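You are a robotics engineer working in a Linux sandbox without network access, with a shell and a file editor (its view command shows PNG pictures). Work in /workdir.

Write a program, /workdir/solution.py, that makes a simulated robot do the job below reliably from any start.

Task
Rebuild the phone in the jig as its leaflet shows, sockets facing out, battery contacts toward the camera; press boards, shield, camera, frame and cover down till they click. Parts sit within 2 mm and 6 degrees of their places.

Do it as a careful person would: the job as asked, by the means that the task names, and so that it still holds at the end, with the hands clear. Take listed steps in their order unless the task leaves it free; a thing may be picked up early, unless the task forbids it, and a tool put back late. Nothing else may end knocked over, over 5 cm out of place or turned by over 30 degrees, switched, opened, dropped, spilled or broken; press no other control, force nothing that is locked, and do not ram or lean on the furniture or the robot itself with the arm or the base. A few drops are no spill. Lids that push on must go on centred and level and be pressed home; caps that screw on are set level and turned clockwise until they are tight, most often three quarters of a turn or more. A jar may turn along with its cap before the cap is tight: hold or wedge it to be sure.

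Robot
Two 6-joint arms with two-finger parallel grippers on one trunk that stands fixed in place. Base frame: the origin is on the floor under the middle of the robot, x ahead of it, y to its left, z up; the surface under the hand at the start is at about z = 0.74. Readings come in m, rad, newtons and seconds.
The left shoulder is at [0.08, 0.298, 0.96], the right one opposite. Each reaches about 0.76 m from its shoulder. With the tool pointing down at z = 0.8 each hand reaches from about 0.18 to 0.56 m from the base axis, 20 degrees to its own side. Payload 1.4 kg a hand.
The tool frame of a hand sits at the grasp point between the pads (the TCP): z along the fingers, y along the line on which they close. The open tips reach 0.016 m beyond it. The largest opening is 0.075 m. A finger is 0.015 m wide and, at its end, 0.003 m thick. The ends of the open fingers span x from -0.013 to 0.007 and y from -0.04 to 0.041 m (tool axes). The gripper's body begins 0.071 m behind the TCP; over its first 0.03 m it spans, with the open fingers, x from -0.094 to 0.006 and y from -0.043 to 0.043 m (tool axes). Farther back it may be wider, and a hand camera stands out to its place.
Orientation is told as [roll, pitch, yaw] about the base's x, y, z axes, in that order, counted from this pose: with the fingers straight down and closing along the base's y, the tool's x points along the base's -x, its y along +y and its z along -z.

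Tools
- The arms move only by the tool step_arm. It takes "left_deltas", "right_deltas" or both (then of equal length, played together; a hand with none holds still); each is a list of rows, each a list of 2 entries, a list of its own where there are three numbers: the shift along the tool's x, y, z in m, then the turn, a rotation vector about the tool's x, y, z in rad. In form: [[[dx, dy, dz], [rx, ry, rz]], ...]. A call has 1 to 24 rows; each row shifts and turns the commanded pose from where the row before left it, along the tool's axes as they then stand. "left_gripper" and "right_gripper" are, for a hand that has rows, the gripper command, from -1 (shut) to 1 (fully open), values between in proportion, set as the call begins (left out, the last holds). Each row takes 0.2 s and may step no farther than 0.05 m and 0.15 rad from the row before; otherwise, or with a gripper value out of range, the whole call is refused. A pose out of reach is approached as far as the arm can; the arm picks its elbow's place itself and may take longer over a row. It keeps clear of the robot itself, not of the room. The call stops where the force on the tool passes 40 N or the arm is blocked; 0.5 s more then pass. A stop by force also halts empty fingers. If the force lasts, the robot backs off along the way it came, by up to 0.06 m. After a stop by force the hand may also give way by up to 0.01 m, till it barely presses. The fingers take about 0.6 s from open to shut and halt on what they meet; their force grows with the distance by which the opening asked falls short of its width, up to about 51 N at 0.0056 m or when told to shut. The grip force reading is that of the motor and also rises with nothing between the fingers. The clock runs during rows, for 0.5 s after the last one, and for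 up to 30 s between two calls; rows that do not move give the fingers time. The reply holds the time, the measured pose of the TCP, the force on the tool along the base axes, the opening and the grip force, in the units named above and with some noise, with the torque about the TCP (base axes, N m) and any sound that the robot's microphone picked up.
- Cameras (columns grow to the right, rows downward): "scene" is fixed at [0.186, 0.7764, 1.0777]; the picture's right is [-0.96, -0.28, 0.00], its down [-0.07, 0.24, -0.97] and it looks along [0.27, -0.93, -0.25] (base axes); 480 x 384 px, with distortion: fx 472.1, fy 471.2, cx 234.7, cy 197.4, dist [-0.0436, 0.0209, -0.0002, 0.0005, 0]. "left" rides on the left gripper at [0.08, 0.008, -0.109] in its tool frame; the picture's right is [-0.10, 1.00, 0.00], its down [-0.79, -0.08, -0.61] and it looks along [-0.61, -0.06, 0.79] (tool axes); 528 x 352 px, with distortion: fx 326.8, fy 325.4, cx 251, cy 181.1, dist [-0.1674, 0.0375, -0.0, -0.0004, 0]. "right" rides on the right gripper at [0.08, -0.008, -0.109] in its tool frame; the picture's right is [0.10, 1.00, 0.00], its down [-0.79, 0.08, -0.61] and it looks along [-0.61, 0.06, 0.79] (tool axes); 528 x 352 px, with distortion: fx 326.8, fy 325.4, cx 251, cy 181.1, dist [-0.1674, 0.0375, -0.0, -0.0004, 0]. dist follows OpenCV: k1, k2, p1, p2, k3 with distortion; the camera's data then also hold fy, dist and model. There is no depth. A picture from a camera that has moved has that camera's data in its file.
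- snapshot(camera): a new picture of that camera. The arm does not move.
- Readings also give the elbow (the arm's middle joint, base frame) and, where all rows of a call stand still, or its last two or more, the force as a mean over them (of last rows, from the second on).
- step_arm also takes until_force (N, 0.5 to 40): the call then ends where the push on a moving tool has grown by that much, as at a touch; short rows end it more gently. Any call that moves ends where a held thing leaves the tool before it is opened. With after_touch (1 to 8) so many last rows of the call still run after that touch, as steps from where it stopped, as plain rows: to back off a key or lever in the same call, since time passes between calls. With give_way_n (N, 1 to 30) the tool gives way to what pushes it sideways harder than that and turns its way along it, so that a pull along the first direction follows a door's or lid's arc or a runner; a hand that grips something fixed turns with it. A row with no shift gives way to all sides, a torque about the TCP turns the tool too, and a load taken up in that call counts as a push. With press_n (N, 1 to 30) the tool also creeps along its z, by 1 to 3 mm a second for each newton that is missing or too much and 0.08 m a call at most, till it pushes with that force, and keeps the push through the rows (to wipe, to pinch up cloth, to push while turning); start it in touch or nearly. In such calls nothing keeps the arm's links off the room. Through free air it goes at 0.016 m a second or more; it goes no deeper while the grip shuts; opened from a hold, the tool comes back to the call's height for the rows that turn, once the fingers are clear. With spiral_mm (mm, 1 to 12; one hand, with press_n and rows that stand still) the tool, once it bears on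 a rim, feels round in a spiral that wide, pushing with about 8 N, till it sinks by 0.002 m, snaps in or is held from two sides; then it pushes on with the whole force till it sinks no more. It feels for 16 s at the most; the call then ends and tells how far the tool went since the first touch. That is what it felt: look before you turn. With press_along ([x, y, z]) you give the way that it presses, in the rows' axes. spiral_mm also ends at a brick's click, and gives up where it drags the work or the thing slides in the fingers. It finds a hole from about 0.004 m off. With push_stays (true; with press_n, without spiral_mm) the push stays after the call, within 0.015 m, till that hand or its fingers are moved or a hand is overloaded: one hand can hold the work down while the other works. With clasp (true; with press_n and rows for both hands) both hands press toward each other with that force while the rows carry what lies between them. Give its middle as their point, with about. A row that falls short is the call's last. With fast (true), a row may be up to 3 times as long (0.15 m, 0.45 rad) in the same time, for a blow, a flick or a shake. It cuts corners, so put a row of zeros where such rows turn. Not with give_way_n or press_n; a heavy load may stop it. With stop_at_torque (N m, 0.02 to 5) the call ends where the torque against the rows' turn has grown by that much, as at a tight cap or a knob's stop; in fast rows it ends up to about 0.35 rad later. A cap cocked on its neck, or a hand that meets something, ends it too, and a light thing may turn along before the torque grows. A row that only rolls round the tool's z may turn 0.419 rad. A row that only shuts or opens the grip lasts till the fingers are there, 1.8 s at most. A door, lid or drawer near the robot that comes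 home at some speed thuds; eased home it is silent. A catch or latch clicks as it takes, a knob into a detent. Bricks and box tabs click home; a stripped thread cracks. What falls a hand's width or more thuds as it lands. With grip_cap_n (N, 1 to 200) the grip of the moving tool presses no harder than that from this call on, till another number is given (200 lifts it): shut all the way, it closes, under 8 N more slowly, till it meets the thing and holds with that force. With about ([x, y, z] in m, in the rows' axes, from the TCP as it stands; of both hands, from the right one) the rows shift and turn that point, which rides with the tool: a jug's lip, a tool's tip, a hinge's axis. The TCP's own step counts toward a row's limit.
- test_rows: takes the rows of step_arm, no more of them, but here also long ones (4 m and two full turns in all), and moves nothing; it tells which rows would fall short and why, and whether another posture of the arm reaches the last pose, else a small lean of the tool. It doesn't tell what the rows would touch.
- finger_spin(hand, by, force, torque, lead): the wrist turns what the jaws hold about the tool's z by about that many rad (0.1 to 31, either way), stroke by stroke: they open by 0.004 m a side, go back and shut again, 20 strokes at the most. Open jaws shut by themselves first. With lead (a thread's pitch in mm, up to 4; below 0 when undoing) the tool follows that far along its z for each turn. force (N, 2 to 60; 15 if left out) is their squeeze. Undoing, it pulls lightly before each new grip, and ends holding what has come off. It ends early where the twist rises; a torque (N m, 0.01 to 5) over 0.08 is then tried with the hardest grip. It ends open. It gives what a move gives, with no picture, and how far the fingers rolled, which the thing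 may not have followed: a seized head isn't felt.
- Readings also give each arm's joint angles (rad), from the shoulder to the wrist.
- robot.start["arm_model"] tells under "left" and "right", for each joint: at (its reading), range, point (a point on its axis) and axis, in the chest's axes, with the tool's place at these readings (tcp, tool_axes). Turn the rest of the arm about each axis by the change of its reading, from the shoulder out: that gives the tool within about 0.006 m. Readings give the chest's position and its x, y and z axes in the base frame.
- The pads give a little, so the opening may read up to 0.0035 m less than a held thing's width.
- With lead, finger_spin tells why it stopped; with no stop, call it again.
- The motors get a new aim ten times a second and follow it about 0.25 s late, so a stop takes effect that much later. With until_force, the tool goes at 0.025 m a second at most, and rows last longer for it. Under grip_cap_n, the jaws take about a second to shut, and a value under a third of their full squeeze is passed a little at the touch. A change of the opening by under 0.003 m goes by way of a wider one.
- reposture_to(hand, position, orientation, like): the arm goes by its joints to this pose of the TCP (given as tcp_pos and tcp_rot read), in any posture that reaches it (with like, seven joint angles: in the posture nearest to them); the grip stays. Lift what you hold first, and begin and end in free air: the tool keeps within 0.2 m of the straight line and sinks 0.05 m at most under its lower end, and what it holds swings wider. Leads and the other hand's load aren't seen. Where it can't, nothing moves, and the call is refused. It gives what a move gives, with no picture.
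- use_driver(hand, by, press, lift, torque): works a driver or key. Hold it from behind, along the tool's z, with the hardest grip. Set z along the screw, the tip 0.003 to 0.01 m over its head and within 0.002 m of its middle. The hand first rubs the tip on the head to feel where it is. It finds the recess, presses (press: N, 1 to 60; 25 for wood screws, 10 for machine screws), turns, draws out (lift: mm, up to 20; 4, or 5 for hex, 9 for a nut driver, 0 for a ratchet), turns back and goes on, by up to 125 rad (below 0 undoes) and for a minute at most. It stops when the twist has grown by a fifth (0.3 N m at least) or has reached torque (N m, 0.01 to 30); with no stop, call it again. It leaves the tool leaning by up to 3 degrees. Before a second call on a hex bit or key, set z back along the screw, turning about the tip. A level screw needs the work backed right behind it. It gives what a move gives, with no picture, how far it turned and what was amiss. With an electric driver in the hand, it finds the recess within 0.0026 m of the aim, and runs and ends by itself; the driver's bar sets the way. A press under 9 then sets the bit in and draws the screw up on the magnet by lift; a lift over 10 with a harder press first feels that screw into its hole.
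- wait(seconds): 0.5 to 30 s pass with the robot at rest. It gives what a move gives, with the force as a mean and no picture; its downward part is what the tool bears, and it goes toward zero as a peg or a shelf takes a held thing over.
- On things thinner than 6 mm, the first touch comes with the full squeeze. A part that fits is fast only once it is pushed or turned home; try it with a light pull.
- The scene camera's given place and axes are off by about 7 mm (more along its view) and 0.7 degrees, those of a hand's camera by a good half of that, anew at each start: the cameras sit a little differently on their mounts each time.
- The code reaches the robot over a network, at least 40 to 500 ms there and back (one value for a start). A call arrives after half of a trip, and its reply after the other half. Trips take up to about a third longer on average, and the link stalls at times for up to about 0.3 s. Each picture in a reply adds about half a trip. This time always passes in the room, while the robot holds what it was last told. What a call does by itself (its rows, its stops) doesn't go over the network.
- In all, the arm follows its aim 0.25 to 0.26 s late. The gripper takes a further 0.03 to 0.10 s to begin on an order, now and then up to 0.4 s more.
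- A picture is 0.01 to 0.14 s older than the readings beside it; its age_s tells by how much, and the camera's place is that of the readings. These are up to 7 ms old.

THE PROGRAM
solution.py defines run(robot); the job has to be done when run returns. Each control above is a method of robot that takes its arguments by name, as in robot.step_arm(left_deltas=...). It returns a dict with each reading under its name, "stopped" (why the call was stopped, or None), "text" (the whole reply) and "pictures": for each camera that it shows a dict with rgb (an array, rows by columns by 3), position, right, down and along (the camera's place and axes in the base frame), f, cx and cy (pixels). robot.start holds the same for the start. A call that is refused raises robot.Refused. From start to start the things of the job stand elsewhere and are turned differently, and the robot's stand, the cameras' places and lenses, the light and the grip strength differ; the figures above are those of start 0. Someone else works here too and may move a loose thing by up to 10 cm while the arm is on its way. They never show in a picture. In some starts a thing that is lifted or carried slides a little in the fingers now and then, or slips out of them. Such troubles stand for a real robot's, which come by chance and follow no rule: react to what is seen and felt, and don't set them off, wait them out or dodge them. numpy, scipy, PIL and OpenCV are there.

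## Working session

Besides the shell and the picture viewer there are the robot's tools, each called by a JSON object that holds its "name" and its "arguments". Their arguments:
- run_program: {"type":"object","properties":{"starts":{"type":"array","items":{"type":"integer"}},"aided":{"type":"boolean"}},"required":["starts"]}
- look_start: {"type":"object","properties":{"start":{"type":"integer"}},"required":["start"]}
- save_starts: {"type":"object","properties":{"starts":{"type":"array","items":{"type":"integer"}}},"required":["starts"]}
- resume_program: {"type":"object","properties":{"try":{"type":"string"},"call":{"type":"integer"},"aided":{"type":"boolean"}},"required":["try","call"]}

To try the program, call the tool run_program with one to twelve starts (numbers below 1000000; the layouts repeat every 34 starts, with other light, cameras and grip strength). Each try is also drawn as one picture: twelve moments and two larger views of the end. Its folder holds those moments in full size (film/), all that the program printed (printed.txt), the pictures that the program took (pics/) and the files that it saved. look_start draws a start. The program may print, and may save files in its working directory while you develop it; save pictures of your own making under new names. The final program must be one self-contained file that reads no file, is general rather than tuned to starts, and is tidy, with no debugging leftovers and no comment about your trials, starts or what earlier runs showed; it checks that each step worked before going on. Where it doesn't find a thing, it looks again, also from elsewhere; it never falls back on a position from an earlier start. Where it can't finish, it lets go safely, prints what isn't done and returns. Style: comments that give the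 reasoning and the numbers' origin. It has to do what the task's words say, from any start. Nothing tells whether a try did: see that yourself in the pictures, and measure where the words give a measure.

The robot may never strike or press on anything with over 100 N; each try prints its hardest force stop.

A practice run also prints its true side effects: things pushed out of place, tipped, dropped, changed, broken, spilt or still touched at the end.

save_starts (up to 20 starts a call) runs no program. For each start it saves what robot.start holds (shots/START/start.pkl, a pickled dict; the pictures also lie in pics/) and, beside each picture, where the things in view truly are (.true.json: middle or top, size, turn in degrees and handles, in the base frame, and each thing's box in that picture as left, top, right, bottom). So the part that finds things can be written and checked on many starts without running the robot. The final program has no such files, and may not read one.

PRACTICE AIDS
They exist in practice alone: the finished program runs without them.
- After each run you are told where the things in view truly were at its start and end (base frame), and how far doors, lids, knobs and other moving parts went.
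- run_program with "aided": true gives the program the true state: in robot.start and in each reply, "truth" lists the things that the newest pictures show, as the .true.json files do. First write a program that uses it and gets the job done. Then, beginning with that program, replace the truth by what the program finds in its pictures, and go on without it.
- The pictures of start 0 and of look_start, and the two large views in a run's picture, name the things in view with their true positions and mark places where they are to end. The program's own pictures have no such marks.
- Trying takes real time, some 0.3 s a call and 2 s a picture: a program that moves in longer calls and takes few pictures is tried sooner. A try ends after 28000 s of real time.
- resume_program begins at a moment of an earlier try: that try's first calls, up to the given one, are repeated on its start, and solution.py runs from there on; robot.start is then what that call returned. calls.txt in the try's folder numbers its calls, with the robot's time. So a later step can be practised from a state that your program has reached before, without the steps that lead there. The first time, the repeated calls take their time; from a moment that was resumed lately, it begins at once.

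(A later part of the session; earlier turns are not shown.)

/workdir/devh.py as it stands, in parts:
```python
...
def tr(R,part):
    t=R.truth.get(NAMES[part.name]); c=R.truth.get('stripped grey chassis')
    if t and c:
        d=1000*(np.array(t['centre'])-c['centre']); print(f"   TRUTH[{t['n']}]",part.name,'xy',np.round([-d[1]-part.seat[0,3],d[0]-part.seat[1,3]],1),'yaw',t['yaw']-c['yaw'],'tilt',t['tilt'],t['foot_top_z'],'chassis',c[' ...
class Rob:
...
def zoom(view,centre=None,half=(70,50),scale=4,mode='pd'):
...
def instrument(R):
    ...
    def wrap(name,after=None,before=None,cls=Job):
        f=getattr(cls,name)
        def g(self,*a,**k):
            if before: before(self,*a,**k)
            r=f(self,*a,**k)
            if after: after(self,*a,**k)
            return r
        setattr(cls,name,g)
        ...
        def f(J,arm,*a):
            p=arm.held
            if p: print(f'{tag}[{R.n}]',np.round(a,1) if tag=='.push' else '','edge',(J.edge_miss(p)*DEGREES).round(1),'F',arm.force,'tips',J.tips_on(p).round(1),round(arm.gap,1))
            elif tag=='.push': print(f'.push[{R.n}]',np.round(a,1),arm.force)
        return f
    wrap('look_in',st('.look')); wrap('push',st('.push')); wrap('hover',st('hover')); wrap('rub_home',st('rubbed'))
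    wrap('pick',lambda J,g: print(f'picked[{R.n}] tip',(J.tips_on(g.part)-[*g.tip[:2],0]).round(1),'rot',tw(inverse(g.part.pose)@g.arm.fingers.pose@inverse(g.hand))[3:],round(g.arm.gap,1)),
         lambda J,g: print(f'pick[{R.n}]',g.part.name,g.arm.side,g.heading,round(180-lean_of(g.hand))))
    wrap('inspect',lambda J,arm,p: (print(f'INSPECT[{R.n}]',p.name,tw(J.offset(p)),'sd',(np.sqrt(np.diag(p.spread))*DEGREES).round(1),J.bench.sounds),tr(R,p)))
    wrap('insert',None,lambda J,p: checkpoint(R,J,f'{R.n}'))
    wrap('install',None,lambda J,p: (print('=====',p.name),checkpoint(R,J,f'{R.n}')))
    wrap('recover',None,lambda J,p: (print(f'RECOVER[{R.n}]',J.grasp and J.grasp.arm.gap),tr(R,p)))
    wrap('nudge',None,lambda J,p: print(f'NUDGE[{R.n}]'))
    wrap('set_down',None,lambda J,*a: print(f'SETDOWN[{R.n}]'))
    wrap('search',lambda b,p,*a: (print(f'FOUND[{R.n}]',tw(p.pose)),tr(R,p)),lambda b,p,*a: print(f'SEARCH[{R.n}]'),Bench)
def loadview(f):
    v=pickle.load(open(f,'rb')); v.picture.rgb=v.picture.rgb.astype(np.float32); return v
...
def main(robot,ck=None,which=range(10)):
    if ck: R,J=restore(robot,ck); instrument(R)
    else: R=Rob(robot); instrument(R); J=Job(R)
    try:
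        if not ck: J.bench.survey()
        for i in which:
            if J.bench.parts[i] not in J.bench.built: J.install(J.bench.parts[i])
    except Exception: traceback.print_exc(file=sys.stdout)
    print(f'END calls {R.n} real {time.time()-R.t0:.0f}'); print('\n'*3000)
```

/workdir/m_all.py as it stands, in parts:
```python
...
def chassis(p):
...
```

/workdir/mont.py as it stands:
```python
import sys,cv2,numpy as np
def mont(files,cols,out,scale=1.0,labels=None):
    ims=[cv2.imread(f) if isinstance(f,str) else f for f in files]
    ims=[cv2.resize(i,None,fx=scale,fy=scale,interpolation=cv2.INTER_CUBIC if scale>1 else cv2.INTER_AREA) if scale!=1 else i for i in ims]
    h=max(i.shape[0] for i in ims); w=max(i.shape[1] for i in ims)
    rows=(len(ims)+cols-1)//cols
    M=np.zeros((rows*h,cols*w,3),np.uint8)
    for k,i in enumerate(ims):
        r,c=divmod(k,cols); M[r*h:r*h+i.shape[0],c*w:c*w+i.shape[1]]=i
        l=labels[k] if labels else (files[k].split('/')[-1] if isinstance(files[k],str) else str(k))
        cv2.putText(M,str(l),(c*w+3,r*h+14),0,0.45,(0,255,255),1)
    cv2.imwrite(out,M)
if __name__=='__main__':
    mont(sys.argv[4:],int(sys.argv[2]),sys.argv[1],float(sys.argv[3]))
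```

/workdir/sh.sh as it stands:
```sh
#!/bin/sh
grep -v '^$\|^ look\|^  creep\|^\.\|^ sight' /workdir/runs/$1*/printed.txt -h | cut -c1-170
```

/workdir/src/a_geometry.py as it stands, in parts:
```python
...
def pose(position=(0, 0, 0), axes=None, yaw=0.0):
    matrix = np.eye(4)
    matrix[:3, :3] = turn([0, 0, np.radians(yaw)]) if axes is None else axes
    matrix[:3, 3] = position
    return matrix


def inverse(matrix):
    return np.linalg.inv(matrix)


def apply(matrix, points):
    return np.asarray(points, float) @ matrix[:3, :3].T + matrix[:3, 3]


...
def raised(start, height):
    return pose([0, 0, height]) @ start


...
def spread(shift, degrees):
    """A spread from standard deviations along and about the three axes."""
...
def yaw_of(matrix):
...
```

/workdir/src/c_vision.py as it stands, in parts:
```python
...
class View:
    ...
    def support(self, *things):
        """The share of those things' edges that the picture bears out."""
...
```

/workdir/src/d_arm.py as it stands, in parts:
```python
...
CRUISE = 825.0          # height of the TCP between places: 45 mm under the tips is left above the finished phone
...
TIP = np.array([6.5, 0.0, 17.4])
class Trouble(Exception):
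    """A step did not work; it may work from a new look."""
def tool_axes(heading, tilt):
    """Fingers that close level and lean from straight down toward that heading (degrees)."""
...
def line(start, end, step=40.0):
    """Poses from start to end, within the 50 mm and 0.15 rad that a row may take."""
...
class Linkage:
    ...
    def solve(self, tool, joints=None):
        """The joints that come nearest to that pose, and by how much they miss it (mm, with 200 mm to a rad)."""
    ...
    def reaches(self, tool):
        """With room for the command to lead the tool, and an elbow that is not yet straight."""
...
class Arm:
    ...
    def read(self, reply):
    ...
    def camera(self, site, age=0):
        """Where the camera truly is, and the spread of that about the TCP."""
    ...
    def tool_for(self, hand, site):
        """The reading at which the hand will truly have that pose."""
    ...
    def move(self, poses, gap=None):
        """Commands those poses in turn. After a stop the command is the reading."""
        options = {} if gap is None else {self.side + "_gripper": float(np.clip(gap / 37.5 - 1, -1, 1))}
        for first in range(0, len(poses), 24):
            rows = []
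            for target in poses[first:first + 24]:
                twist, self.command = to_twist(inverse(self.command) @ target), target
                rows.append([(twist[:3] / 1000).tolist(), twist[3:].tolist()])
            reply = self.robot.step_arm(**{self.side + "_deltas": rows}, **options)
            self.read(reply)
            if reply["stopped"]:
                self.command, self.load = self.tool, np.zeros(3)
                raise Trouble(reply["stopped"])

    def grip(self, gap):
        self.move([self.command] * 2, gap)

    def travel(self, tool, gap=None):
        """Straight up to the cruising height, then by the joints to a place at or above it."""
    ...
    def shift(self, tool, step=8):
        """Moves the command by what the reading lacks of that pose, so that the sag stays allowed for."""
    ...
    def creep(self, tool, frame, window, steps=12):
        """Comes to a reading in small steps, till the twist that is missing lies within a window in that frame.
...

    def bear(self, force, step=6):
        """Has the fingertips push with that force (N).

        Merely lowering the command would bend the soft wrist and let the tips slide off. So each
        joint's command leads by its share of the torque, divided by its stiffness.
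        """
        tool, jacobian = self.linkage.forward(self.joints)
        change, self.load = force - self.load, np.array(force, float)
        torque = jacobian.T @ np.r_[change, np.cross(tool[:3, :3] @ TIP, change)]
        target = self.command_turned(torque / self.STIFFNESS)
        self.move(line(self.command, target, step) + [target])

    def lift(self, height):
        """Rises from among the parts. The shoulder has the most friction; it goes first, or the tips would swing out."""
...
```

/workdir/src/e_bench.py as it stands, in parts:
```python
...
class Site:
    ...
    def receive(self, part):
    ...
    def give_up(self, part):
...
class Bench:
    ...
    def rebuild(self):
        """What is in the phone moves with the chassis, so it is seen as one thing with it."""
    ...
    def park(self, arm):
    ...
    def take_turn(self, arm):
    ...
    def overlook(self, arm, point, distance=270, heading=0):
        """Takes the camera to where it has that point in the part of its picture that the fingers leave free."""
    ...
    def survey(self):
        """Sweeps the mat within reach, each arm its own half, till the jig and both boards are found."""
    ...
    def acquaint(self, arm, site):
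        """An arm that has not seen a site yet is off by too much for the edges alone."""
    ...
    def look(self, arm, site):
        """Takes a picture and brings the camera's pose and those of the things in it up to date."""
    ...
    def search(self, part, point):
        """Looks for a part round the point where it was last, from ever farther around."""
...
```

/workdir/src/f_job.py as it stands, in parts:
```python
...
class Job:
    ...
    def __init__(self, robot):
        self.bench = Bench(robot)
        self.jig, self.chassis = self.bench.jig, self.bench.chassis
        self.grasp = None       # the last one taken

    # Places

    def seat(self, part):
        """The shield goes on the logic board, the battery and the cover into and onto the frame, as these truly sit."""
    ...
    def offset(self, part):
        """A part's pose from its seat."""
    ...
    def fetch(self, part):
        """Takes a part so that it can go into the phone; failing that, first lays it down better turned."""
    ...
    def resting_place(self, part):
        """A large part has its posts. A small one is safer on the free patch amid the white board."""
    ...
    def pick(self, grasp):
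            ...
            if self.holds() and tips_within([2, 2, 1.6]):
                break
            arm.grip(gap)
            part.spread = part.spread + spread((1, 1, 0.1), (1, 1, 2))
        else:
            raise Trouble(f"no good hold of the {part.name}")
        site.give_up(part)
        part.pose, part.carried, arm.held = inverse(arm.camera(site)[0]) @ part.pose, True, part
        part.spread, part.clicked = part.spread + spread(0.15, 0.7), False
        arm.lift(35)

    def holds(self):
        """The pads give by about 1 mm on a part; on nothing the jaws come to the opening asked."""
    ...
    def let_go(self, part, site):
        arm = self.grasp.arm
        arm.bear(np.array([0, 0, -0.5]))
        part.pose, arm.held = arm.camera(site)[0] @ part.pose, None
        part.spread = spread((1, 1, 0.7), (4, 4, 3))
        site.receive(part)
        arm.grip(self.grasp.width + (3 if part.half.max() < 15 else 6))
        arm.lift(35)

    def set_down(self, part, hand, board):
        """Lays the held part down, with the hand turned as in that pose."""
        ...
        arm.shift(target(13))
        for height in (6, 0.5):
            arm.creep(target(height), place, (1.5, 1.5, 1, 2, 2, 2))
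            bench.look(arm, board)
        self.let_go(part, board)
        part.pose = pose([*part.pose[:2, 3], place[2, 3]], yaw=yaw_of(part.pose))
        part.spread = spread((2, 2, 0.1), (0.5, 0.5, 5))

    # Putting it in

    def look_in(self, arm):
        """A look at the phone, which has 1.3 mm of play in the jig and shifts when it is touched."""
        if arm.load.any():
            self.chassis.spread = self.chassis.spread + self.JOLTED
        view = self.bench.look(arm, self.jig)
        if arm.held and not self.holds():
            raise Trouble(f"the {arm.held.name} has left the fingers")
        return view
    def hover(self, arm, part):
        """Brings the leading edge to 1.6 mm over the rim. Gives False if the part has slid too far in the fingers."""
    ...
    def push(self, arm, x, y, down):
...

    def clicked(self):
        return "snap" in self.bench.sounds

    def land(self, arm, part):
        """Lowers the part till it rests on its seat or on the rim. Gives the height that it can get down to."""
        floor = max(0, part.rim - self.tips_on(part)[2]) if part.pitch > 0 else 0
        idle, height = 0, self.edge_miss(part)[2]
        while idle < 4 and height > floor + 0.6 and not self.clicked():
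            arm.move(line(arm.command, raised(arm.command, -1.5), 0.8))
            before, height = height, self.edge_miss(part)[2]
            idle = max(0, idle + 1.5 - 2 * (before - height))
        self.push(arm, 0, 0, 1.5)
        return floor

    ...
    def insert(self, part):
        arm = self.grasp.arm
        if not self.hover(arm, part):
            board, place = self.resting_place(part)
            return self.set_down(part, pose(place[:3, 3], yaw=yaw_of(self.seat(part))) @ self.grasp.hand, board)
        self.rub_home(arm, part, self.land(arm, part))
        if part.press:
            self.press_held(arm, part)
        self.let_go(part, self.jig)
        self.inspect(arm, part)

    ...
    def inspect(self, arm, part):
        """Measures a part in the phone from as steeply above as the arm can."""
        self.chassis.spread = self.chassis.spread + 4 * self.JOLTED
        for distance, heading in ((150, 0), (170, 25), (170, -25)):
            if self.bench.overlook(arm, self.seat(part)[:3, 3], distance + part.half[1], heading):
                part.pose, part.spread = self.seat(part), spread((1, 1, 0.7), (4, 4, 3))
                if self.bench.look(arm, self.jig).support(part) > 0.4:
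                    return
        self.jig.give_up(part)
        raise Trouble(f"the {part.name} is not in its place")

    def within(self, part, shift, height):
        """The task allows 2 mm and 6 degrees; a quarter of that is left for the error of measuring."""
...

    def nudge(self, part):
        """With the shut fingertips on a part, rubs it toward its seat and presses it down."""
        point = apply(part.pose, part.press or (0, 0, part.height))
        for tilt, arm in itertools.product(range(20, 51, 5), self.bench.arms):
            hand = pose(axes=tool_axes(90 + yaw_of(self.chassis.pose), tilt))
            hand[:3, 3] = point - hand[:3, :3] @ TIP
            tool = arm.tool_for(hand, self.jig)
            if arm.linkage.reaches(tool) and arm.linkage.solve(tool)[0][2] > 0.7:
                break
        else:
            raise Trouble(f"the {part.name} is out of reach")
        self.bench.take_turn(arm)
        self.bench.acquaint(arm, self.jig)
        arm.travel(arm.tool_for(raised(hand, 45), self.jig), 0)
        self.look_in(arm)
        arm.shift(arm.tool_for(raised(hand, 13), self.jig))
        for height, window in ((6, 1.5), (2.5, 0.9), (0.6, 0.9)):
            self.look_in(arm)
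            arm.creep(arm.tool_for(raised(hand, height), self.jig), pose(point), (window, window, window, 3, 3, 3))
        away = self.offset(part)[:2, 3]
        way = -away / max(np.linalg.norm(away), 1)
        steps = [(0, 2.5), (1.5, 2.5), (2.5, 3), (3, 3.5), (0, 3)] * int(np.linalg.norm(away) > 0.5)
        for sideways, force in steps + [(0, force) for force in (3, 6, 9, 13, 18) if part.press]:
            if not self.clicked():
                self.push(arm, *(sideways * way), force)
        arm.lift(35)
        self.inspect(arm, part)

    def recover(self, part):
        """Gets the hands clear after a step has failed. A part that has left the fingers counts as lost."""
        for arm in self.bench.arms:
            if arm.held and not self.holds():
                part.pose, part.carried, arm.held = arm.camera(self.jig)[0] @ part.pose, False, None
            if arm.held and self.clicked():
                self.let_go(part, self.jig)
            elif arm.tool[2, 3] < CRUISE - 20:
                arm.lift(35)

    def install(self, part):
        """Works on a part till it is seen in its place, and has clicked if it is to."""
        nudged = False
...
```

```bash
cd /workdir; cat > ed.py <<'E'
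def sub(f,a,b,n=1):
    s=open(f).read(); assert s.count(a)>=1,(f,a)
    if n==1: assert s.count(a)==1,(f,a,s.count(a))
    open(f,'w').write(s.replace(a,b))
A='src/a_geometry.py';B='src/b_shapes.py'; C='src/c_vision.py'; D='src/d_arm.py'; E='src/e_bench.py'; F='src/f_job.py'
E
python3 - <<'E'
from ed import *
sub(D,'''    def bear(self, force, step=6):''','''    def bear(self, force, step=6, gap=None):''')
sub(D,'''        self.move(line(self.command, target, step) + [target])''','''        self.move(line(self.command, target, step) + [target], gap)''')
sub(D,'''            reply = self.robot.step_arm(**{self.side + "_deltas": rows}, **options)
            self.read(reply)
            if reply["stopped"]:
                self.command, self.load = self.tool, np.zeros(3)
                raise Trouble(reply["stopped"])
''','''            try:
                reply = self.robot.step_arm(**{self.side + "_deltas": rows}, **options)
            except self.robot.Refused as refusal:
                self.command = before
                raise Trouble(refusal) from None
            self.read(reply)
            if reply["stopped"]:
                self.command, self.load = self.tool, np.zeros(3)
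                raise Trouble(reply["stopped"])
''')
sub(D,'''            rows = []
            for target''','''            rows, before = [], self.command
            for target''')
sub(F,'''        self.grasp = None       # the last one taken
''','''        self.grasp = None       # the last one taken
        self.shaken = False     # whether a part that was done may have popped out
''')
sub(F,'''        arm = self.grasp.arm
        arm.bear(np.array([0, 0, -0.5]))
        part.pose, arm.held = arm.camera(site)[0] @ part.pose, None
        part.spread = spread((1, 1, 0.7), (4, 4, 3))
        site.receive(part)
        arm.grip(self.grasp.width + (3 if part.half.max() < 15 else 6))
        arm.lift(35)
''','''        """A loose part is first relieved of the push. One that has clicked would be prised out again by that."""
        arm, light = self.grasp.arm, np.array([0, 0, -0.5])
        if not self.clicked(part):
            arm.bear(light)
        part.pose, arm.held = arm.camera(site)[0] @ part.pose, None
        part.spread = spread((1, 1, 0.7), (4, 4, 3))
        site.receive(part)
        arm.bear(light, gap=self.grasp.width + (3 if part.half.max() < 15 else 6))
        arm.lift(35)
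''')
sub(F,'''    def clicked(self):
        return "snap" in self.bench.sounds
''','''    def clicked(self, part):
        """Whether the part in work has snapped in and not popped out since. Any other pop is a neighbour's."""
        while self.bench.sounds:
            sound = self.bench.sounds.pop(0)
            self.shaken |= sound == "pop" and not part.clicked
            if sound in ("snap", "pop") and part.press:
                part.clicked = sound == "snap"
        return part.clicked
''')
s=open(F).read()
s=s.replace('self.clicked()','self.clicked(part)')
s=s.replace("part.spread, part.clicked = part.spread + spread(0.15, 0.7), False","part.spread = part.spread + spread(0.15, 0.7)")
open(F,'w').write(s)
sub(F,'''        """Measures a part in the phone from as steeply above as the arm can."""
        self.chassis.spread = self.chassis.spread + 4 * self.JOLTED
        for distance, heading in ((150, 0), (170, 25), (170, -25)):
            if self.bench.overlook(arm, self.seat(part)[:3, 3], distance + part.half[1], heading):
                part.pose, part.spread = self.seat(part), spread((1, 1, 0.7), (4, 4, 3))
                if self.bench.look(arm, self.jig).support(part) > 0.4:
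                    return
        self.jig.give_up(part)
        raise Trouble(f"the {part.name} is not in its place")
''','''        """Measures a part in the phone from two sides; from one alone, farther and higher look alike."""
        self.chassis.spread = self.chassis.spread + 4 * self.JOLTED
        part.pose, part.spread = self.seat(part), spread((1, 1, 0.7), (4, 4, 3))
        point, seen = self.seat(part)[:3, 3], 0
        inward = -35 if arm.side == "left" else 35
        for distance, heading in ((150, 0), (150, inward), (200, inward / 2), (200, -inward / 2)):
            if seen < 2 and self.bench.overlook(arm, point, distance + part.half[1], heading):
                seen += self.bench.look(arm, self.jig).support(part) > 0.4
        if not seen and not self.clicked(part):
            self.jig.give_up(part)
            raise Trouble(f"the {part.name} is not in its place")
''')
s=open(F).read()
i=s.index('    def nudge(self, part):')
s=s[:i]+'''    def nudge(self, part):
        """With the shut fingertips on a part, rubs it toward its seat and presses it down."""
        point = apply(part.pose, part.press or (0, 0, part.height))
        for tilt, arm in itertools.product(range(20, 51, 5), self.bench.arms):
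            hand = pose(axes=tool_axes(90 + yaw_of(self.chassis.pose), tilt))
            hand[:3, 3] = point - hand[:3, :3] @ TIP
            tool = arm.tool_for(hand, self.jig)
            if arm.linkage.reaches(tool) and arm.linkage.solve(tool)[0][2] > 0.7:
                break
        else:
            raise Trouble(f"the {part.name} is out of reach")
        self.bench.take_turn(arm)
        self.bench.acquaint(arm, self.jig)
        arm.travel(arm.tool_for(raised(hand, 45), self.jig), 0)
        self.look_in(arm)
        arm.shift(arm.tool_for(raised(hand, 13), self.jig))
        for height, window in ((6, 1.5), (2.5, 0.9), (0.6, 0.9)):
            self.look_in(arm)
            arm.creep(arm.tool_for(raised(hand, height), self.jig), pose(point), (window, window, window, 3, 3, 3))
        away = self.offset(part)[:2, 3]
        way = -away / max(np.linalg.norm(away), 1)
        steps = [(0, 2.5), (1.5, 2.5), (2.5, 3), (3, 3.5), (0, 3)] * int(np.linalg.norm(away) > 0.5)
        for sideways, force in steps + [(0, force) for force in (3, 6, 9, 13, 18) if part.press]:
            if not self.clicked(part):
                self.push(arm, *(sideways * way), force)
        arm.lift(35)
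        self.inspect(arm, part)

    def recover(self, part):
        """Gets the hands clear after a step has failed. A part that has left the fingers counts as lost."""
        for arm in self.bench.arms:
            if arm.held and not self.holds():
                part.pose, part.carried, arm.held = arm.camera(self.jig)[0] @ part.pose, False, None
            if arm.held and self.clicked(part):
                self.let_go(part, self.jig)
            elif arm.tool[2, 3] < CRUISE - 20:
                arm.lift(35)

    def done(self, part):
        """A part clicks only in its place, so a click counts for more than a measurement."""
        if part.press:
            return self.clicked(part) and self.within(part, 3, 2.5)
        return self.within(part, 1.5, 1)

    def install(self, part):
        """Works on a part till it is seen in its place, and has clicked if it is to."""
        nudged = failed = False
        for _ in range(14):
            try:
                if failed:
                    failed = False
                    self.recover(part)
                elif part.carried:
                    nudged = False
                    self.insert(part)
                elif part.site is None:
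                    self.bench.search(part, part.pose[:3, 3])
                elif part.site is not self.jig:
                    self.fetch(part)
                elif self.done(part):
                    self.jig.give_up(part)
                    self.bench.built[part] = inverse(self.chassis.pose) @ part.pose
                    return self.bench.rebuild()
                elif self.within(part, 3, 3.5) and not part.clicked and not nudged:
                    nudged = True
                    self.nudge(part)
                else:
                    self.fetch(part)
            except Trouble as trouble:
                print(trouble)
                failed = True
        raise Trouble(f"the {part.name} does not get into its place")

    def withdraw(self):
        """Lays down what is still held, and takes both hands away."""
        for arm in self.bench.arms:
            try:
                if arm.held:
                    self.lay_aside(arm.held)
                self.bench.park(arm)
            except Trouble as trouble:
                print(trouble)


def run(robot):
    job = Job(robot)
    try:
        job.bench.survey()
        for part in job.bench.parts:
            job.install(part)
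    except Trouble as trouble:
        print(trouble)
    job.withdraw()
    missing = [part.name for part in job.bench.parts if part not in job.bench.built]
    print("Not in the phone: " + ", ".join(missing) if missing else "The phone is rebuilt.")
'''
open(F,'w').write(s)
sub(F,'''        if not self.hover(arm, part):
            board, place = self.resting_place(part)
            return self.set_down(part, pose(place[:3, 3], yaw=yaw_of(self.seat(part))) @ self.grasp.hand, board)
''','''        if not self.hover(arm, part):
            return self.lay_aside(part)
''')
sub(F,'''    # Putting it in
''','''    def lay_aside(self, part):
        board, place = self.resting_place(part)
        self.set_down(part, pose(place[:3, 3], yaw=yaw_of(self.seat(part))) @ self.grasp.hand, board)

    # Putting it in
''')
sub('devh.py',"J.bench.sounds),tr(R,p)))","J.clicked(p)),tr(R,p)))")
sub('devh.py',"    except Exception: traceback","        if len(which)==10: J.withdraw()\n    except Exception: traceback")
sub('devh.py',"    wrap('recover',","""    ins=Job.install; fails=[0]
    def cnt(J,p):
        fails[0]+=1
        if fails[0]>MAXFAIL: raise RuntimeError('too many recoveries')
    wrap('recover',None,cnt)
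    wrap('recover',""")
sub('devh.py',"SKIP=(","MAXFAIL=4\nSKIP=(")
E
./mk.sh ""
```

```text
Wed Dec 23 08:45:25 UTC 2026
```

{"name": "run_program", "arguments": {"starts": [41], "aided": true}}

```text
start 41: the program ran to its end; ended at 694 s after 674 calls; force stops 0; side effects: none; picture: runs/025_start41/film.png
truly, at the start (base frame, m): blue earphone socket middle [0.509, 0.185, 0.756], turned -87.0 degrees; round gold buzzer motor middle [0.514, 0.089, 0.756], turned -87.0 degrees; black ringer speaker middle [0.467, 0.105, 0.756], turned -87.0 degrees; slim black battery middle [0.395, -0.159, 0.757], turned -19.0 degrees; teal logic board middle [0.563, 0.177, 0.756], turned -87.0 degrees; silver shield cover middle [0.584, 0.098, 0.753], turned -87.0 degrees; square camera module middle [0.512, 0.137, 0.758], turned -87.0 degrees; green port board middle [0.464, 0.168, 0.756], turned -87.0 degrees; white middle frame middle [0.507, -0.15, 0.755], turned -109.0 degrees; red back cover middle [0.475, -0.236, 0.755], turned -109.0 degrees; grey parts board middle [0.466, -0.184, 0.749], turned -109.0 degrees; cracked display middle [0.453, 0.403, 0.756], turned -90.0 degrees; stripped grey chassis middle [0.523, -0.002, 0.767], turned -90.0 degrees; black spares board middle [0.453, 0.403, 0.747], turned -90.0 degrees; white parts board middle [0.526, 0.129, 0.747], turned -87.0 degrees; red scrap tray middle [0.578, 0.388, 0.75], turned -90.0 degrees
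truly, at the end (base frame, m): blue earphone socket middle [0.569, 0.015, 0.77], turned -90.0 degrees; black ringer speaker middle [0.474, -0.016, 0.77], turned -90.0 degrees; slim black battery middle [0.507, 0.002, 0.77], turned -90.0 degrees; teal logic board middle [0.532, -0.002, 0.77], turned -90.0 degrees; silver shield cover middle [0.546, 0.009, 0.771], turned -90.0 degrees; square camera module middle [0.568, -0.002, 0.771], turned -90.0 degrees; green port board middle [0.475, 0.008, 0.77], turned -89.0 degrees; white middle frame middle [0.523, -0.002, 0.77], turned -90.0 degrees; red back cover middle [0.523, -0.003, 0.774], turned -90.0 degrees; grey parts board middle [0.466, -0.184, 0.749], turned -109.0 degrees; red scrap tray middle [0.578, 0.388, 0.75], turned -90.0 degrees; white parts board middle [0.526, 0.129, 0.747], turned -87.0 degrees
```

```bash
cd /workdir; ./sh.sh 025
```

```text
===== logic board
pick[6] logic board left 0 35
picked[21] tip [-0.1 -1.3  1.3] rot [-1.  -0.1  0.1] 15.2
   [31] t=51.3  ['heard: snap']
hover[53]  edge [ 0.   0.1  1.6 -0.7  0.4 -0.1] F [ 3.1 -3.3 -2.8] tips [13.  12.6  1.3] 15.0
rubbed[54]  edge [-0.6 -0.1 -0.6 -0.7  0.5 -0.1] F [-1.5  1.5 -0.6] tips [13.  12.6  1.3] 15.0
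INSPECT[61] logic board [ 0.1  0.1  0.5 -0.4  0.2  0.1] sd [0.1 0.2 0.2 0.2 0.2 0.2] True
   TRUTH[61] logic board xy [-0.  0.] yaw 0.0 tilt 0 [0.768, 0.772] chassis [0.523, -0.002, 0.767] -90.0
===== shield
pick[61] shield left 0 30
picked[74] tip [0.  0.7 1.4] rot [ 1.1 -0.  -1.1] 19.8
hover[101]  edge [ 0.3 -0.5  4.2  0.3 -0.4 -0.5] F [-3.5  2.8 -1.5] tips [-0.  -0.6  1.1] 19.8
rubbed[108]  edge [ 0.2 -0.4  1.8  0.6 -0.6 -0.5] F [-3.1  1.6  0.6] tips [-0.  -0.6  1. ] 19.8
   [109] t=119.8  ['heard: snap']
INSPECT[116] shield [ 0.1  0.3  0.1  0.7 -0.6 -0.7] sd [0.2 0.3 0.3 0.6 0.7 0.7] True
   TRUTH[116] shield xy [ 0.  -0.6] yaw 0.0 tilt 0 [0.77, 0.773] chassis [0.523, -0.002, 0.767] -90.0
===== camera
pick[116] camera left 0 35
picked[129] tip [-0.2 -1.7  2.2] rot [-0.9 -0.5  0.4] 10.8
hover[144]  edge [0.6 1.2 2.  5.  0.  0.3] F [1.3 0.1 0.2] tips [-0.2 -2.4  2.2] 10.8
   [151] t=163.1  ['heard: snap']
rubbed[151]  edge [ 0.6 -0.1 -1.   4.7  0.3  0.2] F [-0.2  1.6  2.8] tips [-0.2 -2.5  2.2] 10.8
INSPECT[158] camera [ 0.2  0.5 -0.1 -0.2 -0.1  0.9] sd [0.2 0.3 0.2 1.2 1.2 1.5] True
   TRUTH[158] camera xy [-0.  0.] yaw 1.0 tilt 0 [0.767, 0.775] chassis [0.523, -0.002, 0.767] -90.0
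===== buzzer
pick[158] buzzer right 0 35
picked[191] tip [ 0.  -0.4  1.7] rot [ 0.1 -0.2 -0.2] 9.9
hover[227]  edge [ 0.1  1.5  2.4  5.6 -0.2  0. ] F [ 1.5  1.2 -2.1] tips [ 0.  -1.1  1.6] 9.9
rubbed[237]  edge [-0.1  0.3  1.2  5.3 -0.3 -0. ] F [ 0.7 -1.7  0.8] tips [ 0.1 -1.2  1.6] 9.9
INSPECT[245] buzzer [-0.1  0.5  0.1 -0.1  0.4 -0.8] sd [0.2 0.3 0.3 0.9 0.9 7.6] False
   TRUTH[245] buzzer xy [-0.1 -0.5] yaw -6.0 tilt 7 [0.767, 0.774] chassis [0.523, -0.002, 0.767] -90.0
===== earphone socket
pick[245] earphone socket left 0 30
picked[258] tip [-0.1 -1.1  1.8] rot [-0.1  0.2  0.6] 8.0
hover[266]  edge [0.3 0.6 3.5 5.3 0.1 0.2] F [-0.7  0.9  1.5] tips [-0.1 -2.   1.9] 8.0
rubbed[278]  edge [ 0.4  1.9 -0.1  6.2  0.3  0.5] F [1.7 0.4 4.6] tips [-0.1 -2.1  1.8] 8.0
INSPECT[286] earphone socket [ 0.4  0.   0.5 -1.7 -3.1 -1.1] sd [0.3 0.3 0.3 1.2 2.5 2. ] False
   TRUTH[286] earphone socket xy [ 0.6 -0.4] yaw -11.0 tilt 13 [0.767, 0.774] chassis [0.523, -0.002, 0.767] -90.0
===== port board
pick[286] port board left 0 20
picked[299] tip [-0.1  0.5  1.3] rot [ 0.5 -0.4  0.6] 8.3
   [315] t=340.8  ['heard: snap']
hover[328]  edge [-0.   1.4  3.   4.7  0.2  0.1] F [ 0.4  0.6 -1.8] tips [ 0.5 -0.7  1.3] 8.3
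rubbed[329]  edge [-1.4 -1.1  2.   4.3  0.5 -0.1] F [-0.7  1.4 -0.8] tips [ 0.5 -0.7  1.3] 8.3
INSPECT[336] port board [-0.   0.9  0.1  6.9  0.6  1.1] sd [0.2 0.2 0.4 1.3 1.  0.6] True
   TRUTH[336] port board xy [-0.5 -0. ] yaw 0.0 tilt 1 [0.769, 0.774] chassis [0.521, -0.002, 0.768] -90.0
===== speaker
pick[336] speaker left 0 20
picked[354] tip [0.  1.2 1.7] rot [ 1.8 -0.3 -0.2] 16.1
hover[365]  edge [0.3 1.2 2.3 5.8 0.7 0.7] F [0.  1.1 1.5] tips [ 0.  -0.1  1.7] 16.1
rubbed[374]  edge [0.2 1.4 1.1 6.  0.4 0. ] F [ 2.  -0.8  4.3] tips [-0.  -0.2  1.7] 16.1
INSPECT[382] speaker [-0.1  1.4  0.9  5.8  0.2 -1.3] sd [0.2 0.2 0.3 1.  1.1 0.9] False
   TRUTH[382] speaker xy [-0.1  1. ] yaw -1.0 tilt 8 [0.769, 0.776] chassis [0.521, -0.002, 0.768] -90.0
NUDGE[382]
INSPECT[410] speaker [-0.2 -0.2 -0.  -1.5  1.   0.2] sd [0.2 0.2 0.3 0.8 1.  1. ] False
   TRUTH[410] speaker xy [-0.1 -0. ] yaw 0.0 tilt 0 [0.767, 0.772] chassis [0.523, -0.002, 0.767] -90.0
===== frame
pick[410] frame right 0 20
picked[448] tip [-0.1 -0.9  0.1] rot [-0.6  1.  -0.3] 58.2
hover[471]  edge [-0.   0.8  3.4 -2.6 -0.4 -0.1] F [0.7 0.5 0.3] tips [ -0.2 -29.6  -0.3] 58.2
rubbed[484]  edge [ 0.2 -0.5  0.5 -2.  -0.6 -0.1] F [2.1 1.  0.1] tips [ -0.2 -29.4  -0.5] 58.2
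   [487] t=507.4  ['heard: snap']
INSPECT[494] frame [ 0.   0.4 -1.1 -0.3 -0.1 -0.2] sd [0.1 0.1 0.2 0.1 0.2 0.1] True
   TRUTH[494] frame xy [-0.  0.] yaw 0.0 tilt 0 [0.766, 0.774] chassis [0.523, -0.002, 0.767] -90.0
===== battery
pick[494] battery right 0 20
picked[507] tip [-0.  -1.3  3.2] rot [ 0.1  0.3 -0. ] 39.1
   [516] t=543.4  ['heard: pop']
hover[530]  edge [-0.4  0.5  7.3  1.4 -0.6  0.1] F [ 1.8  1.2 -1.8] tips [-0.1 -2.2  2.9] 39.1
the battery does not go in
RECOVER[538] 39.1
   TRUTH[538] battery xy [ 4.6 -1.5] yaw 0.0 tilt 1 [0.773, 0.78] chassis [0.523, -0.002, 0.767] -90.0
hover[572]  edge [-0.1  2.   8.6  1.2 -0.2 -0.3] F [ 3.5  1.3 -1.5] tips [-0.  -2.3  2.9] 39.1
   [581] t=596.7  ['heard: pop']
rubbed[582]  edge [ 0.3 -1.6  3.5  0.7  0.  -0. ] F [4.4 3.1 0.3] tips [-0.1 -2.1  2.8] 39.1
INSPECT[590] battery [-0.1 -0.3  0.7  0.8  0.4  0.1] sd [0.2 0.2 0.2 0.2 0.4 0.2] False
   TRUTH[590] battery xy [ 0.7 -0.5] yaw 0.0 tilt 0 [0.767, 0.774] chassis [0.523, -0.002, 0.767] -90.0
===== cover
pick[590] cover right 0 20
picked[602] tip [ 0.1 -0.8  0.4] rot [-0.   1.4 -1. ] 58.2
hover[616]  edge [-0.4  1.   5.5 -3.4 -0.4 -0.1] F [-3.7 -3.7 -0.6] tips [  0.  -29.8   0.2] 58.2
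the cover does not go in
RECOVER[641] 58.2
   TRUTH[641] cover xy [-0. -2.] yaw 0.0 tilt 1 [0.772, 0.779] chassis [0.523, -0.003, 0.767] -90.0
hover[656]  edge [ 0.5  1.5  4.6 -2.9  0.2 -0. ] F [-2.9 -1.8  0.1] tips [ -0.2 -28.8   0. ] 58.2
rubbed[665]  edge [-0.9 -2.2 -3.6 -3.5 -0.4  0.5] F [0.3 1.8 1.9] tips [ -0.2 -28.8   0. ] 58.2
   [666] t=680.4  ['heard: snap']
INSPECT[673] cover [-0.7  0.7 -0.2 -1.2 -0.7  1.8] sd [0.1 0.1 0.2 0.1 0.2 0.1] True
   TRUTH[673] cover xy [1. 0.] yaw 0.0 tilt 0 [0.772, 0.776] chassis [0.523, -0.002, 0.767] -90.0
END calls 674 real 1054
```

View /workdir/runs/025_start41/film.png

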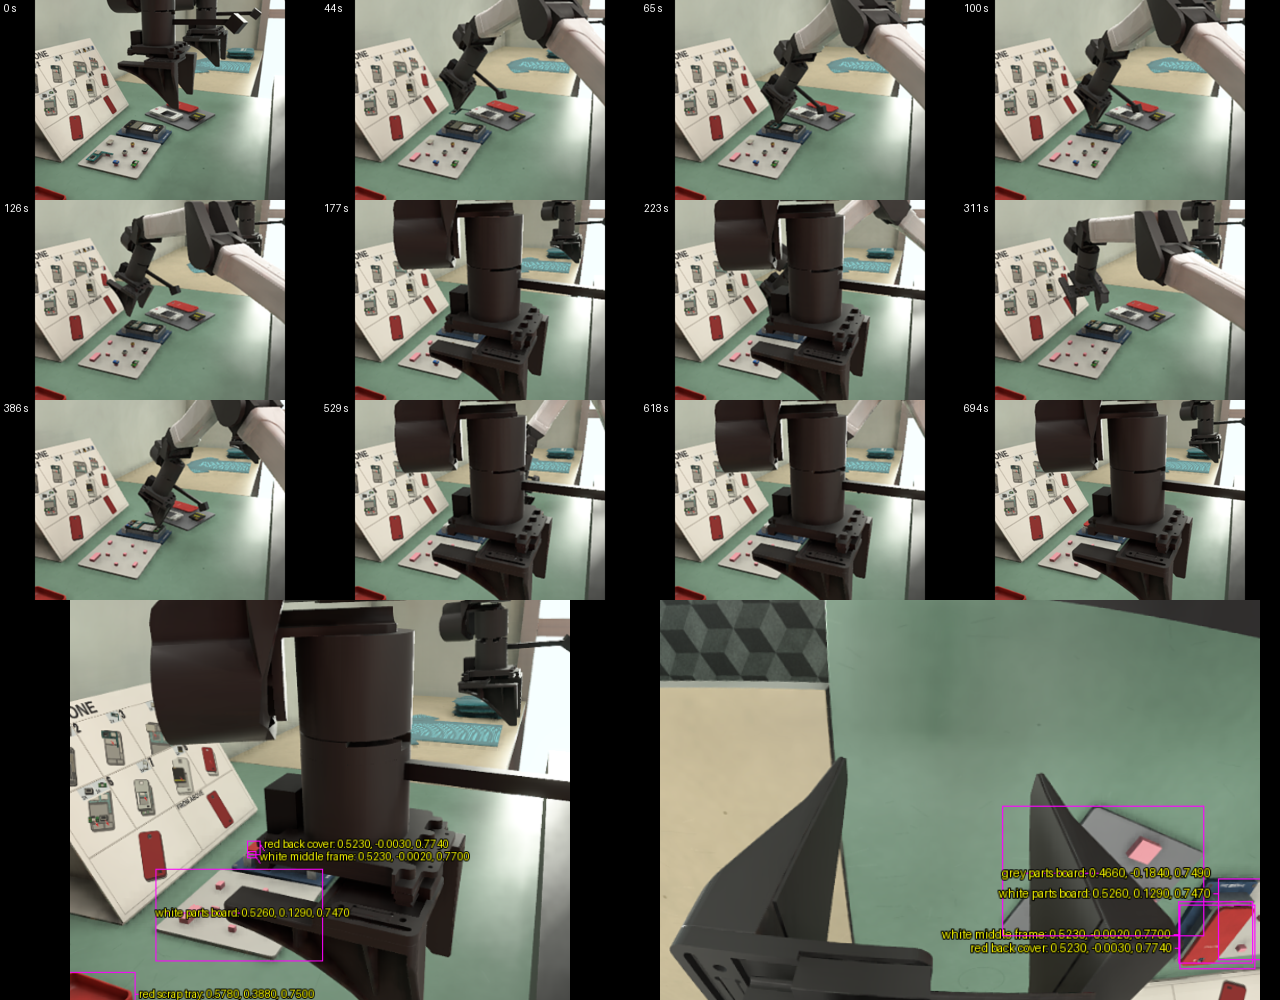

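```bash
cd /workdir; ls -la --time-style=full-iso runs/025_start41 | awk '{print $7,$9}' | sort | sed -n '1,6p;20,40p'; grep -v '^$' runs/025_start41/printed.txt | awk '/===== battery/,/===== cover/' | cut -c1-200
```

```text
 
00:00:00.000000000 calls.txt
00:00:00.000000000 film.png
08:45:50.443577782 ..
08:45:50.447577782 solution.py
08:46:18.927576503 ck_6.pkl
08:56:03.691550241 ck_410.pkl
08:56:42.863548482 ck_448.pkl
08:57:58.803545072 ck_494.pkl
08:58:20.071544117 ck_507.pkl
08:59:18.235541505 ck_540.pkl
09:00:30.079538278 ck_590.pkl
09:00:48.747537440 ck_602.pkl
09:02:22.383533235 ck_643.pkl
09:03:20.533662245 pics
09:03:20.863530609 z
09:03:24.963530424 printed.txt
09:03:53.503529143 film
09:03:53.615529138 .
===== battery
.ck 494 t=516.2 real=727
pick[494] battery right 0 20
 look[496] r 0.2s q0.82 d [-2.4 -2.  -5.  -0.6  0.3  0.3] gre0.74 bat0.87 cov0.77 fin0.73
  creep[499] True (3.6 2.9 13.6) (0.5 0.5 3.8) (-1.3 -0.8 -0.4) rot [0.1 0.1 0.2]
 look[500] r 0.2s q0.76 d [ 1.5  0.2  1.6  0.2 -0.2 -0.1] gre0.68 bat0.83 cov0.72 fin0.76
  creep[503] True (0.2 -0.0 8.3) (1.3 0.9 3.8) (-0.5 -0.8 0.6) (-0.5 -0.8 0.5) rot [-0.   0.1  0.2]
 look[504] r 0.1s q0.77 d [ 0.4 -0.7 -0.   0.  -0.  -0.1] gre0.69 bat0.82 cov0.76 fin0.77
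 look[506] r 0.1s q0.75 d [-0.1  0.3  0.1 -0.  -0.   0. ] gre0.63 bat0.81 cov0.76 fin0.75
picked[507] tip [-0.  -1.3  3.2] rot [ 0.1  0.3 -0. ] 39.1
.ck 507 t=532.4 real=749
 look[509] r 0.3s q0.66 d [-0.6 -1.2 -1.   0.   0.   0. ] jig0.52 cha0.69 fin0.68 bat0.68
.look[509]  edge [ 3.   0.9 47.6  2.3  0.6  0.4] F [-7.4 -6.2 -0.2] tips [-0.  -2.5  3.2] 39.1
  creep[512] True (0.2 -0.2 9.1) (-0.2 -0.1 2.7) (-0.9 0.5 1.2) rot [-0.1 -0.2 -0. ]
 look[513] r 0.2s q0.67 d [ 1.1 -0.5 -0.  -0.   0.2 -0.1] jig0.57 cha0.71 fin0.69 bat0.83
.look[513]  edge [-0.5  2.9 14.9  1.7 -0.1 -0.1] F [-1.8 -0.4  1.3] tips [-0.1 -2.4  3.1] 39.1
   [516] t=543.4  ['heard: pop']
  creep[525] False (-0.6 1.5 6.7) (-1.6 2.8 3.6) (0.9 -0.8 -2.5) (0.2 0.3 -2.2) (-0.3 0.1 -2.9) (-0.3 0.2 -2.7) (-0.1 -0.2 -2.5) (0.6 -0.6 -1.9) (0.8 -1.0 -2.2) (0.8 -1.8 -2.0) (1.8 -1.5 -2.1) (0.0 -0
 look[526] r 0.3s q0.58 d [-0.1  0.  -1.5  0.   0.1  0. ] jig0.46 cha0.66 fin0.70 bat0.67
.look[526]  edge [-0.1  0.   5.7  1.2 -0.6  0. ] F [-1.5 -0.8 -1.9] tips [-0.1 -2.2  3.1] 39.1
  creep[529] True (-0.3 -1.4 -2.6) (0.1 -0.8 -2.2) (0.1 -0.7 -1.7) (0.2 -0.5 -0.6) rot [-0.8 -0.5 -0. ]
 look[530] r 0.2s q0.60 d [-0.3  0.5 -1.  -0.1  0.2  0. ] jig0.46 cha0.69 fin0.72 bat0.72
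.look[530]  edge [-0.4  0.5  7.3  1.4 -0.6  0.1] F [ 1.8  1.2 -1.8] tips [-0.1 -2.2  2.9] 39.1
hover[530]  edge [-0.4  0.5  7.3  1.4 -0.6  0.1] F [ 1.8  1.2 -1.8] tips [-0.1 -2.2  2.9] 39.1
.push[535] [0.  0.  1.5] edge [-1.3  1.2  4.7  1.9 -0.3  0.2] F [-0.6 -0.7 -0.1] tips [-0.1 -2.2  2.9] 39.1
 look[536] r 0.3s q0.61 d [ 0.3 -0.1  0.6  0.   0.1  0. ] jig0.46 cha0.70 fin0.71 bat0.46
.look[536]  edge [-1.2  1.6  6.   1.7 -0.3  0.1] F [-0.6 -0.7 -0.1] tips [-0.  -2.3  2.8] 39.1
.push[537] [1.1 0.  1.5] edge [ 5.3 -0.2  5.8  1.1 -1.5 -0.2] F [-2.2 -1.6 -0.9] tips [-0.  -2.3  2.8] 39.1
 look[538] r 0.4s q0.61 d [-1.1  1.7 -0.3  0.   0.1  0.1] jig0.46 cha0.71 fin0.72 bat0.65
.look[538]  edge [ 3.7 -1.2  5.9  0.8 -1.4  0. ] F [-2.2 -1.6 -0.9] tips [-0.1 -2.3  2.8] 39.1
the battery does not go in
RECOVER[538] 39.1
   TRUTH[538] battery xy [ 4.6 -1.5] yaw 0.0 tilt 1 [0.773, 0.78] chassis [0.523, -0.002, 0.767] -90.0
.ck 540 t=563.4 real=807
 look[542] r 0.2s q0.70 d [-1.1 -0.2 -1.6 -0.   0.   0. ] jig0.59 cha0.75 fin0.72 bat0.73
.look[542]  edge [ 4.2 -3.6 32.9  0.8 -1.   0.3] F [ 6.8  4.6 -0.7] tips [-0.1 -2.4  2.8] 39.1
  creep[547] True (-2.2 2.6 13.0) (-1.6 1.8 9.2) (-0.7 1.3 6.2) (-0.0 1.9 2.0) (-1.0 0.1 -0.1) rot [ 0.   0.3 -0. ]
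 look[548] r 0.3s q0.63 d [-0.2  0.3  0.7 -0.1  0.   0.1] jig0.53 cha0.68 fin0.69 bat0.75
.look[548]  edge [-1.   2.  14.9  1.8  0.3  0. ] F [1.7 0.7 1.7] tips [-0.1 -2.4  2.9] 39.1
  creep[554] True (-1.2 0.5 6.6) (0.9 -1.5 0.4) (0.5 -2.0 0.0) (0.3 -0.9 -1.5) (-1.9 -0.1 -0.1) (0.6 1.1 -0.1) (-0.3 0.4 -0.2) rot [-0.4 -0.1 -0.2]
 look[555] r 0.3s q0.62 d [0.2 0.8 0.  0.  0.1 0. ] jig0.49 cha0.69 fin0.70 bat0.74
.look[555]  edge [-1.   2.4  8.   1.4 -0.1 -0.3] F [-0.2  0.5  0.8] tips [-0.  -2.4  2.9] 39.1
  creep[564] True (-1.3 0.9 -0.0) (0.5 0.3 -2.7) (0.0 -0.2 -2.4) (0.7 -0.6 -2.1) (1.7 0.5 -1.2) (0.6 -0.2 -1.5) (0.3 -0.6 -1.4) (0.1 0.5 -0.9) (-0.2 0.2 -1.1) (-0.4 0.3 -0.4) rot [-0.6 -0.5 -0. ]
 look[565] r 0.3s q0.62 d [ 0.  -1.1 -1.3 -0.   0.1 -0.1] jig0.46 cha0.71 fin0.72 bat0.76
.look[565]  edge [ 1.1  1.6  6.3  1.2 -0.6 -0.1] F [ 7.4  5.8 -1.6] tips [-0.1 -2.3  2.9] 39.1
  creep[571] True (1.0 0.1 -1.7) (1.2 -0.0 -2.0) (1.8 -1.2 -2.0) (1.1 -1.0 -0.8) (1.1 -1.1 -0.7) (-1.2 1.4 0.4) (-0.3 0.3 0.4) rot [-0.7 -0.1 -0.2]
 look[572] r 0.2s q0.62 d [ 0.2 -0.4 -0.6 -0.   0.  -0.1] jig0.48 cha0.69 fin0.72 bat0.79
.look[572]  edge [-0.1  2.   8.6  1.2 -0.2 -0.3] F [ 3.5  1.3 -1.5] tips [-0.  -2.3  2.9] 39.1
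hover[572]  edge [-0.1  2.   8.6  1.2 -0.2 -0.3] F [ 3.5  1.3 -1.5] tips [-0.  -2.3  2.9] 39.1
.push[577] [0.  0.  1.5] edge [-0.6  1.6  3.9  1.2 -0.2 -0.3] F [1.1 0.1 0.7] tips [-0.  -2.3  2.9] 39.1
 look[578] r 0.3s q0.59 d [ 0.  -0.5  0.4  0.1 -0.1 -0.1] jig0.46 cha0.66 fin0.71 bat0.62
.look[578]  edge [-0.3  1.6  4.6  1.5 -0.1 -0.5] F [1.1 0.1 0.7] tips [-0.  -2.1  2.9] 39.1
.push[579] [ 0.  -1.2  1.5] edge [-0.5 -2.6  3.7  0.7 -0.1 -0.4] F [ 1.3  0.7 -0.2] tips [-0.  -2.1  2.9] 39.1
 look[580] r 0.5s q0.60 d [ 0.8 -0.9 -0.2 -0.  -0.  -0. ] jig0.46 cha0.70 fin0.71 bat0.36
.look[580]  edge [ 0.3 -1.5  3.7  0.8 -0.1 -0.3] F [ 1.3  0.7 -0.2] tips [-0.1 -2.1  2.8] 39.1
   [581] t=596.7  ['heard: pop']
.push[581] [ 0.  -2.5  1.5] edge [-0.5 -1.9  3.4  0.7  0.2 -0.1] F [4.4 3.1 0.3] tips [-0.1 -2.1  2.8] 39.1
 look[582] r 0.3s q0.59 d [ 0.3 -0.8 -0.1 -0.2 -0.  -0.2] jig0.46 cha0.67 fin0.72 bat0.34
.look[582]  edge [ 0.3 -1.6  3.5  0.7  0.  -0. ] F [4.4 3.1 0.3] tips [-0.1 -2.1  2.8] 39.1
rubbed[582]  edge [ 0.3 -1.6  3.5  0.7  0.  -0. ] F [4.4 3.1 0.3] tips [-0.1 -2.1  2.8] 39.1
 look[588] r 0.4s q0.74 d [ 1.3  1.   1.3  0.  -0.1  0.1] jig0.57 cha0.79 bat0.75 fin0.75
 look[590] r 0.3s q0.64 d [-0.3 -0.1  0.8 -0.1 -0.1 -0.1] jig0.68 cha0.59 bat0.79 fin0.80
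INSPECT[590] battery [-0.1 -0.3  0.7  0.8  0.4  0.1] sd [0.2 0.2 0.2 0.2 0.4 0.2] False
   TRUTH[590] battery xy [ 0.7 -0.5] yaw 0.0 tilt 0 [0.767, 0.774] chassis [0.523, -0.002, 0.767] -90.0
===== cover
```

```bash
cd /workdir; ls runs/025_start41/z | tr '\n' ' '; cat > zz.py <<'E'
"""zz.py RUN name|- mode half_x half_y scale cols looks..."""
import sys,glob
from devh import *
from mont import mont
run,name,mode,hx,hy,sc,cols=sys.argv[1:8]
ims=[zoom(loadview(glob.glob(f'runs/{run}*/z/{int(k):03d}.pkl')[0]),None if name=='-' else name,(int(hx),int(hy)),float(sc),mode) for k in sys.argv[8:]]
mont(ims,int(cols),'v/m.png',1,sys.argv[8:])
E
python3 zz.py 025 buz pdr 26 20 8 1 243 245; cp v/m.png v/a.png;  python3 zz.py 025 ear pdr 26 20 8 1 284 286; python3 mont.py v/m.png 1 1 v/a.png v/m.png
```

```text
009.pkl 013.pkl 018.pkl 020.pkl 023.pkl 026.pkl 039.pkl 049.pkl 053.pkl 059.pkl 061.pkl 063.pkl 067.pkl 071.pkl 073.pkl 076.pkl 081.pkl 094.pkl 101.pkl 106.pkl 108.pkl 114.pkl 116.pkl 118.pkl 123.pkl 126.pkl 128.pkl 131.pkl 134.pkl 144.pkl 150.pkl 156.pkl 158.pkl 163.pkl 166.pkl 177.pkl 182.pkl 188.pkl 190.pkl 195.pkl 200.pkl 205.pkl 208.pkl 221.pkl 227.pkl 233.pkl 235.pkl 237.pkl 243.pkl 245.pkl 248.pkl 252.pkl 255.pkl 257.pkl 260.pkl 263.pkl 266.pkl 274.pkl 276.pkl 278.pkl 284.pkl 286.pkl 288.pkl 292.pkl 296.pkl 298.pkl 301.pkl 305.pkl 318.pkl 328.pkl 334.pkl 336.pkl 338.pkl 342.pkl 349.pkl 351.pkl 353.pkl 356.pkl 360.pkl 365.pkl 370.pkl 372.pkl 374.pkl 380.pkl 382.pkl 384.pkl 386.pkl 391.pkl 394.pkl 408.pkl 410.pkl 413.pkl 417.pkl 428.pkl 437.pkl 441.pkl 445.pkl 447.pkl 450.pkl 454.pkl 458.pkl 471.pkl 476.pkl 478.pkl 480.pkl 482.pkl 484.pkl 486.pkl 492.pkl 494.pkl 496.pkl 500.pkl 504.pkl 506.pkl 509.pkl 513.pkl 526.pkl 530.pkl 536.pkl 538.pkl 542.pkl 548.pkl 555.pkl 565.pkl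 572.pkl 578.pkl 580.pkl 582.pkl 588.pkl 590.pkl 592.pkl 596.pkl 599.pkl 601.pkl 604.pkl 607.pkl 616.pkl 622.pkl 624.pkl 626.pkl 628.pkl 630.pkl 632.pkl 634.pkl 636.pkl 638.pkl 640.pkl 645.pkl 651.pkl 656.pkl 661.pkl 663.pkl 665.pkl 671.pkl 673.pkl 
```

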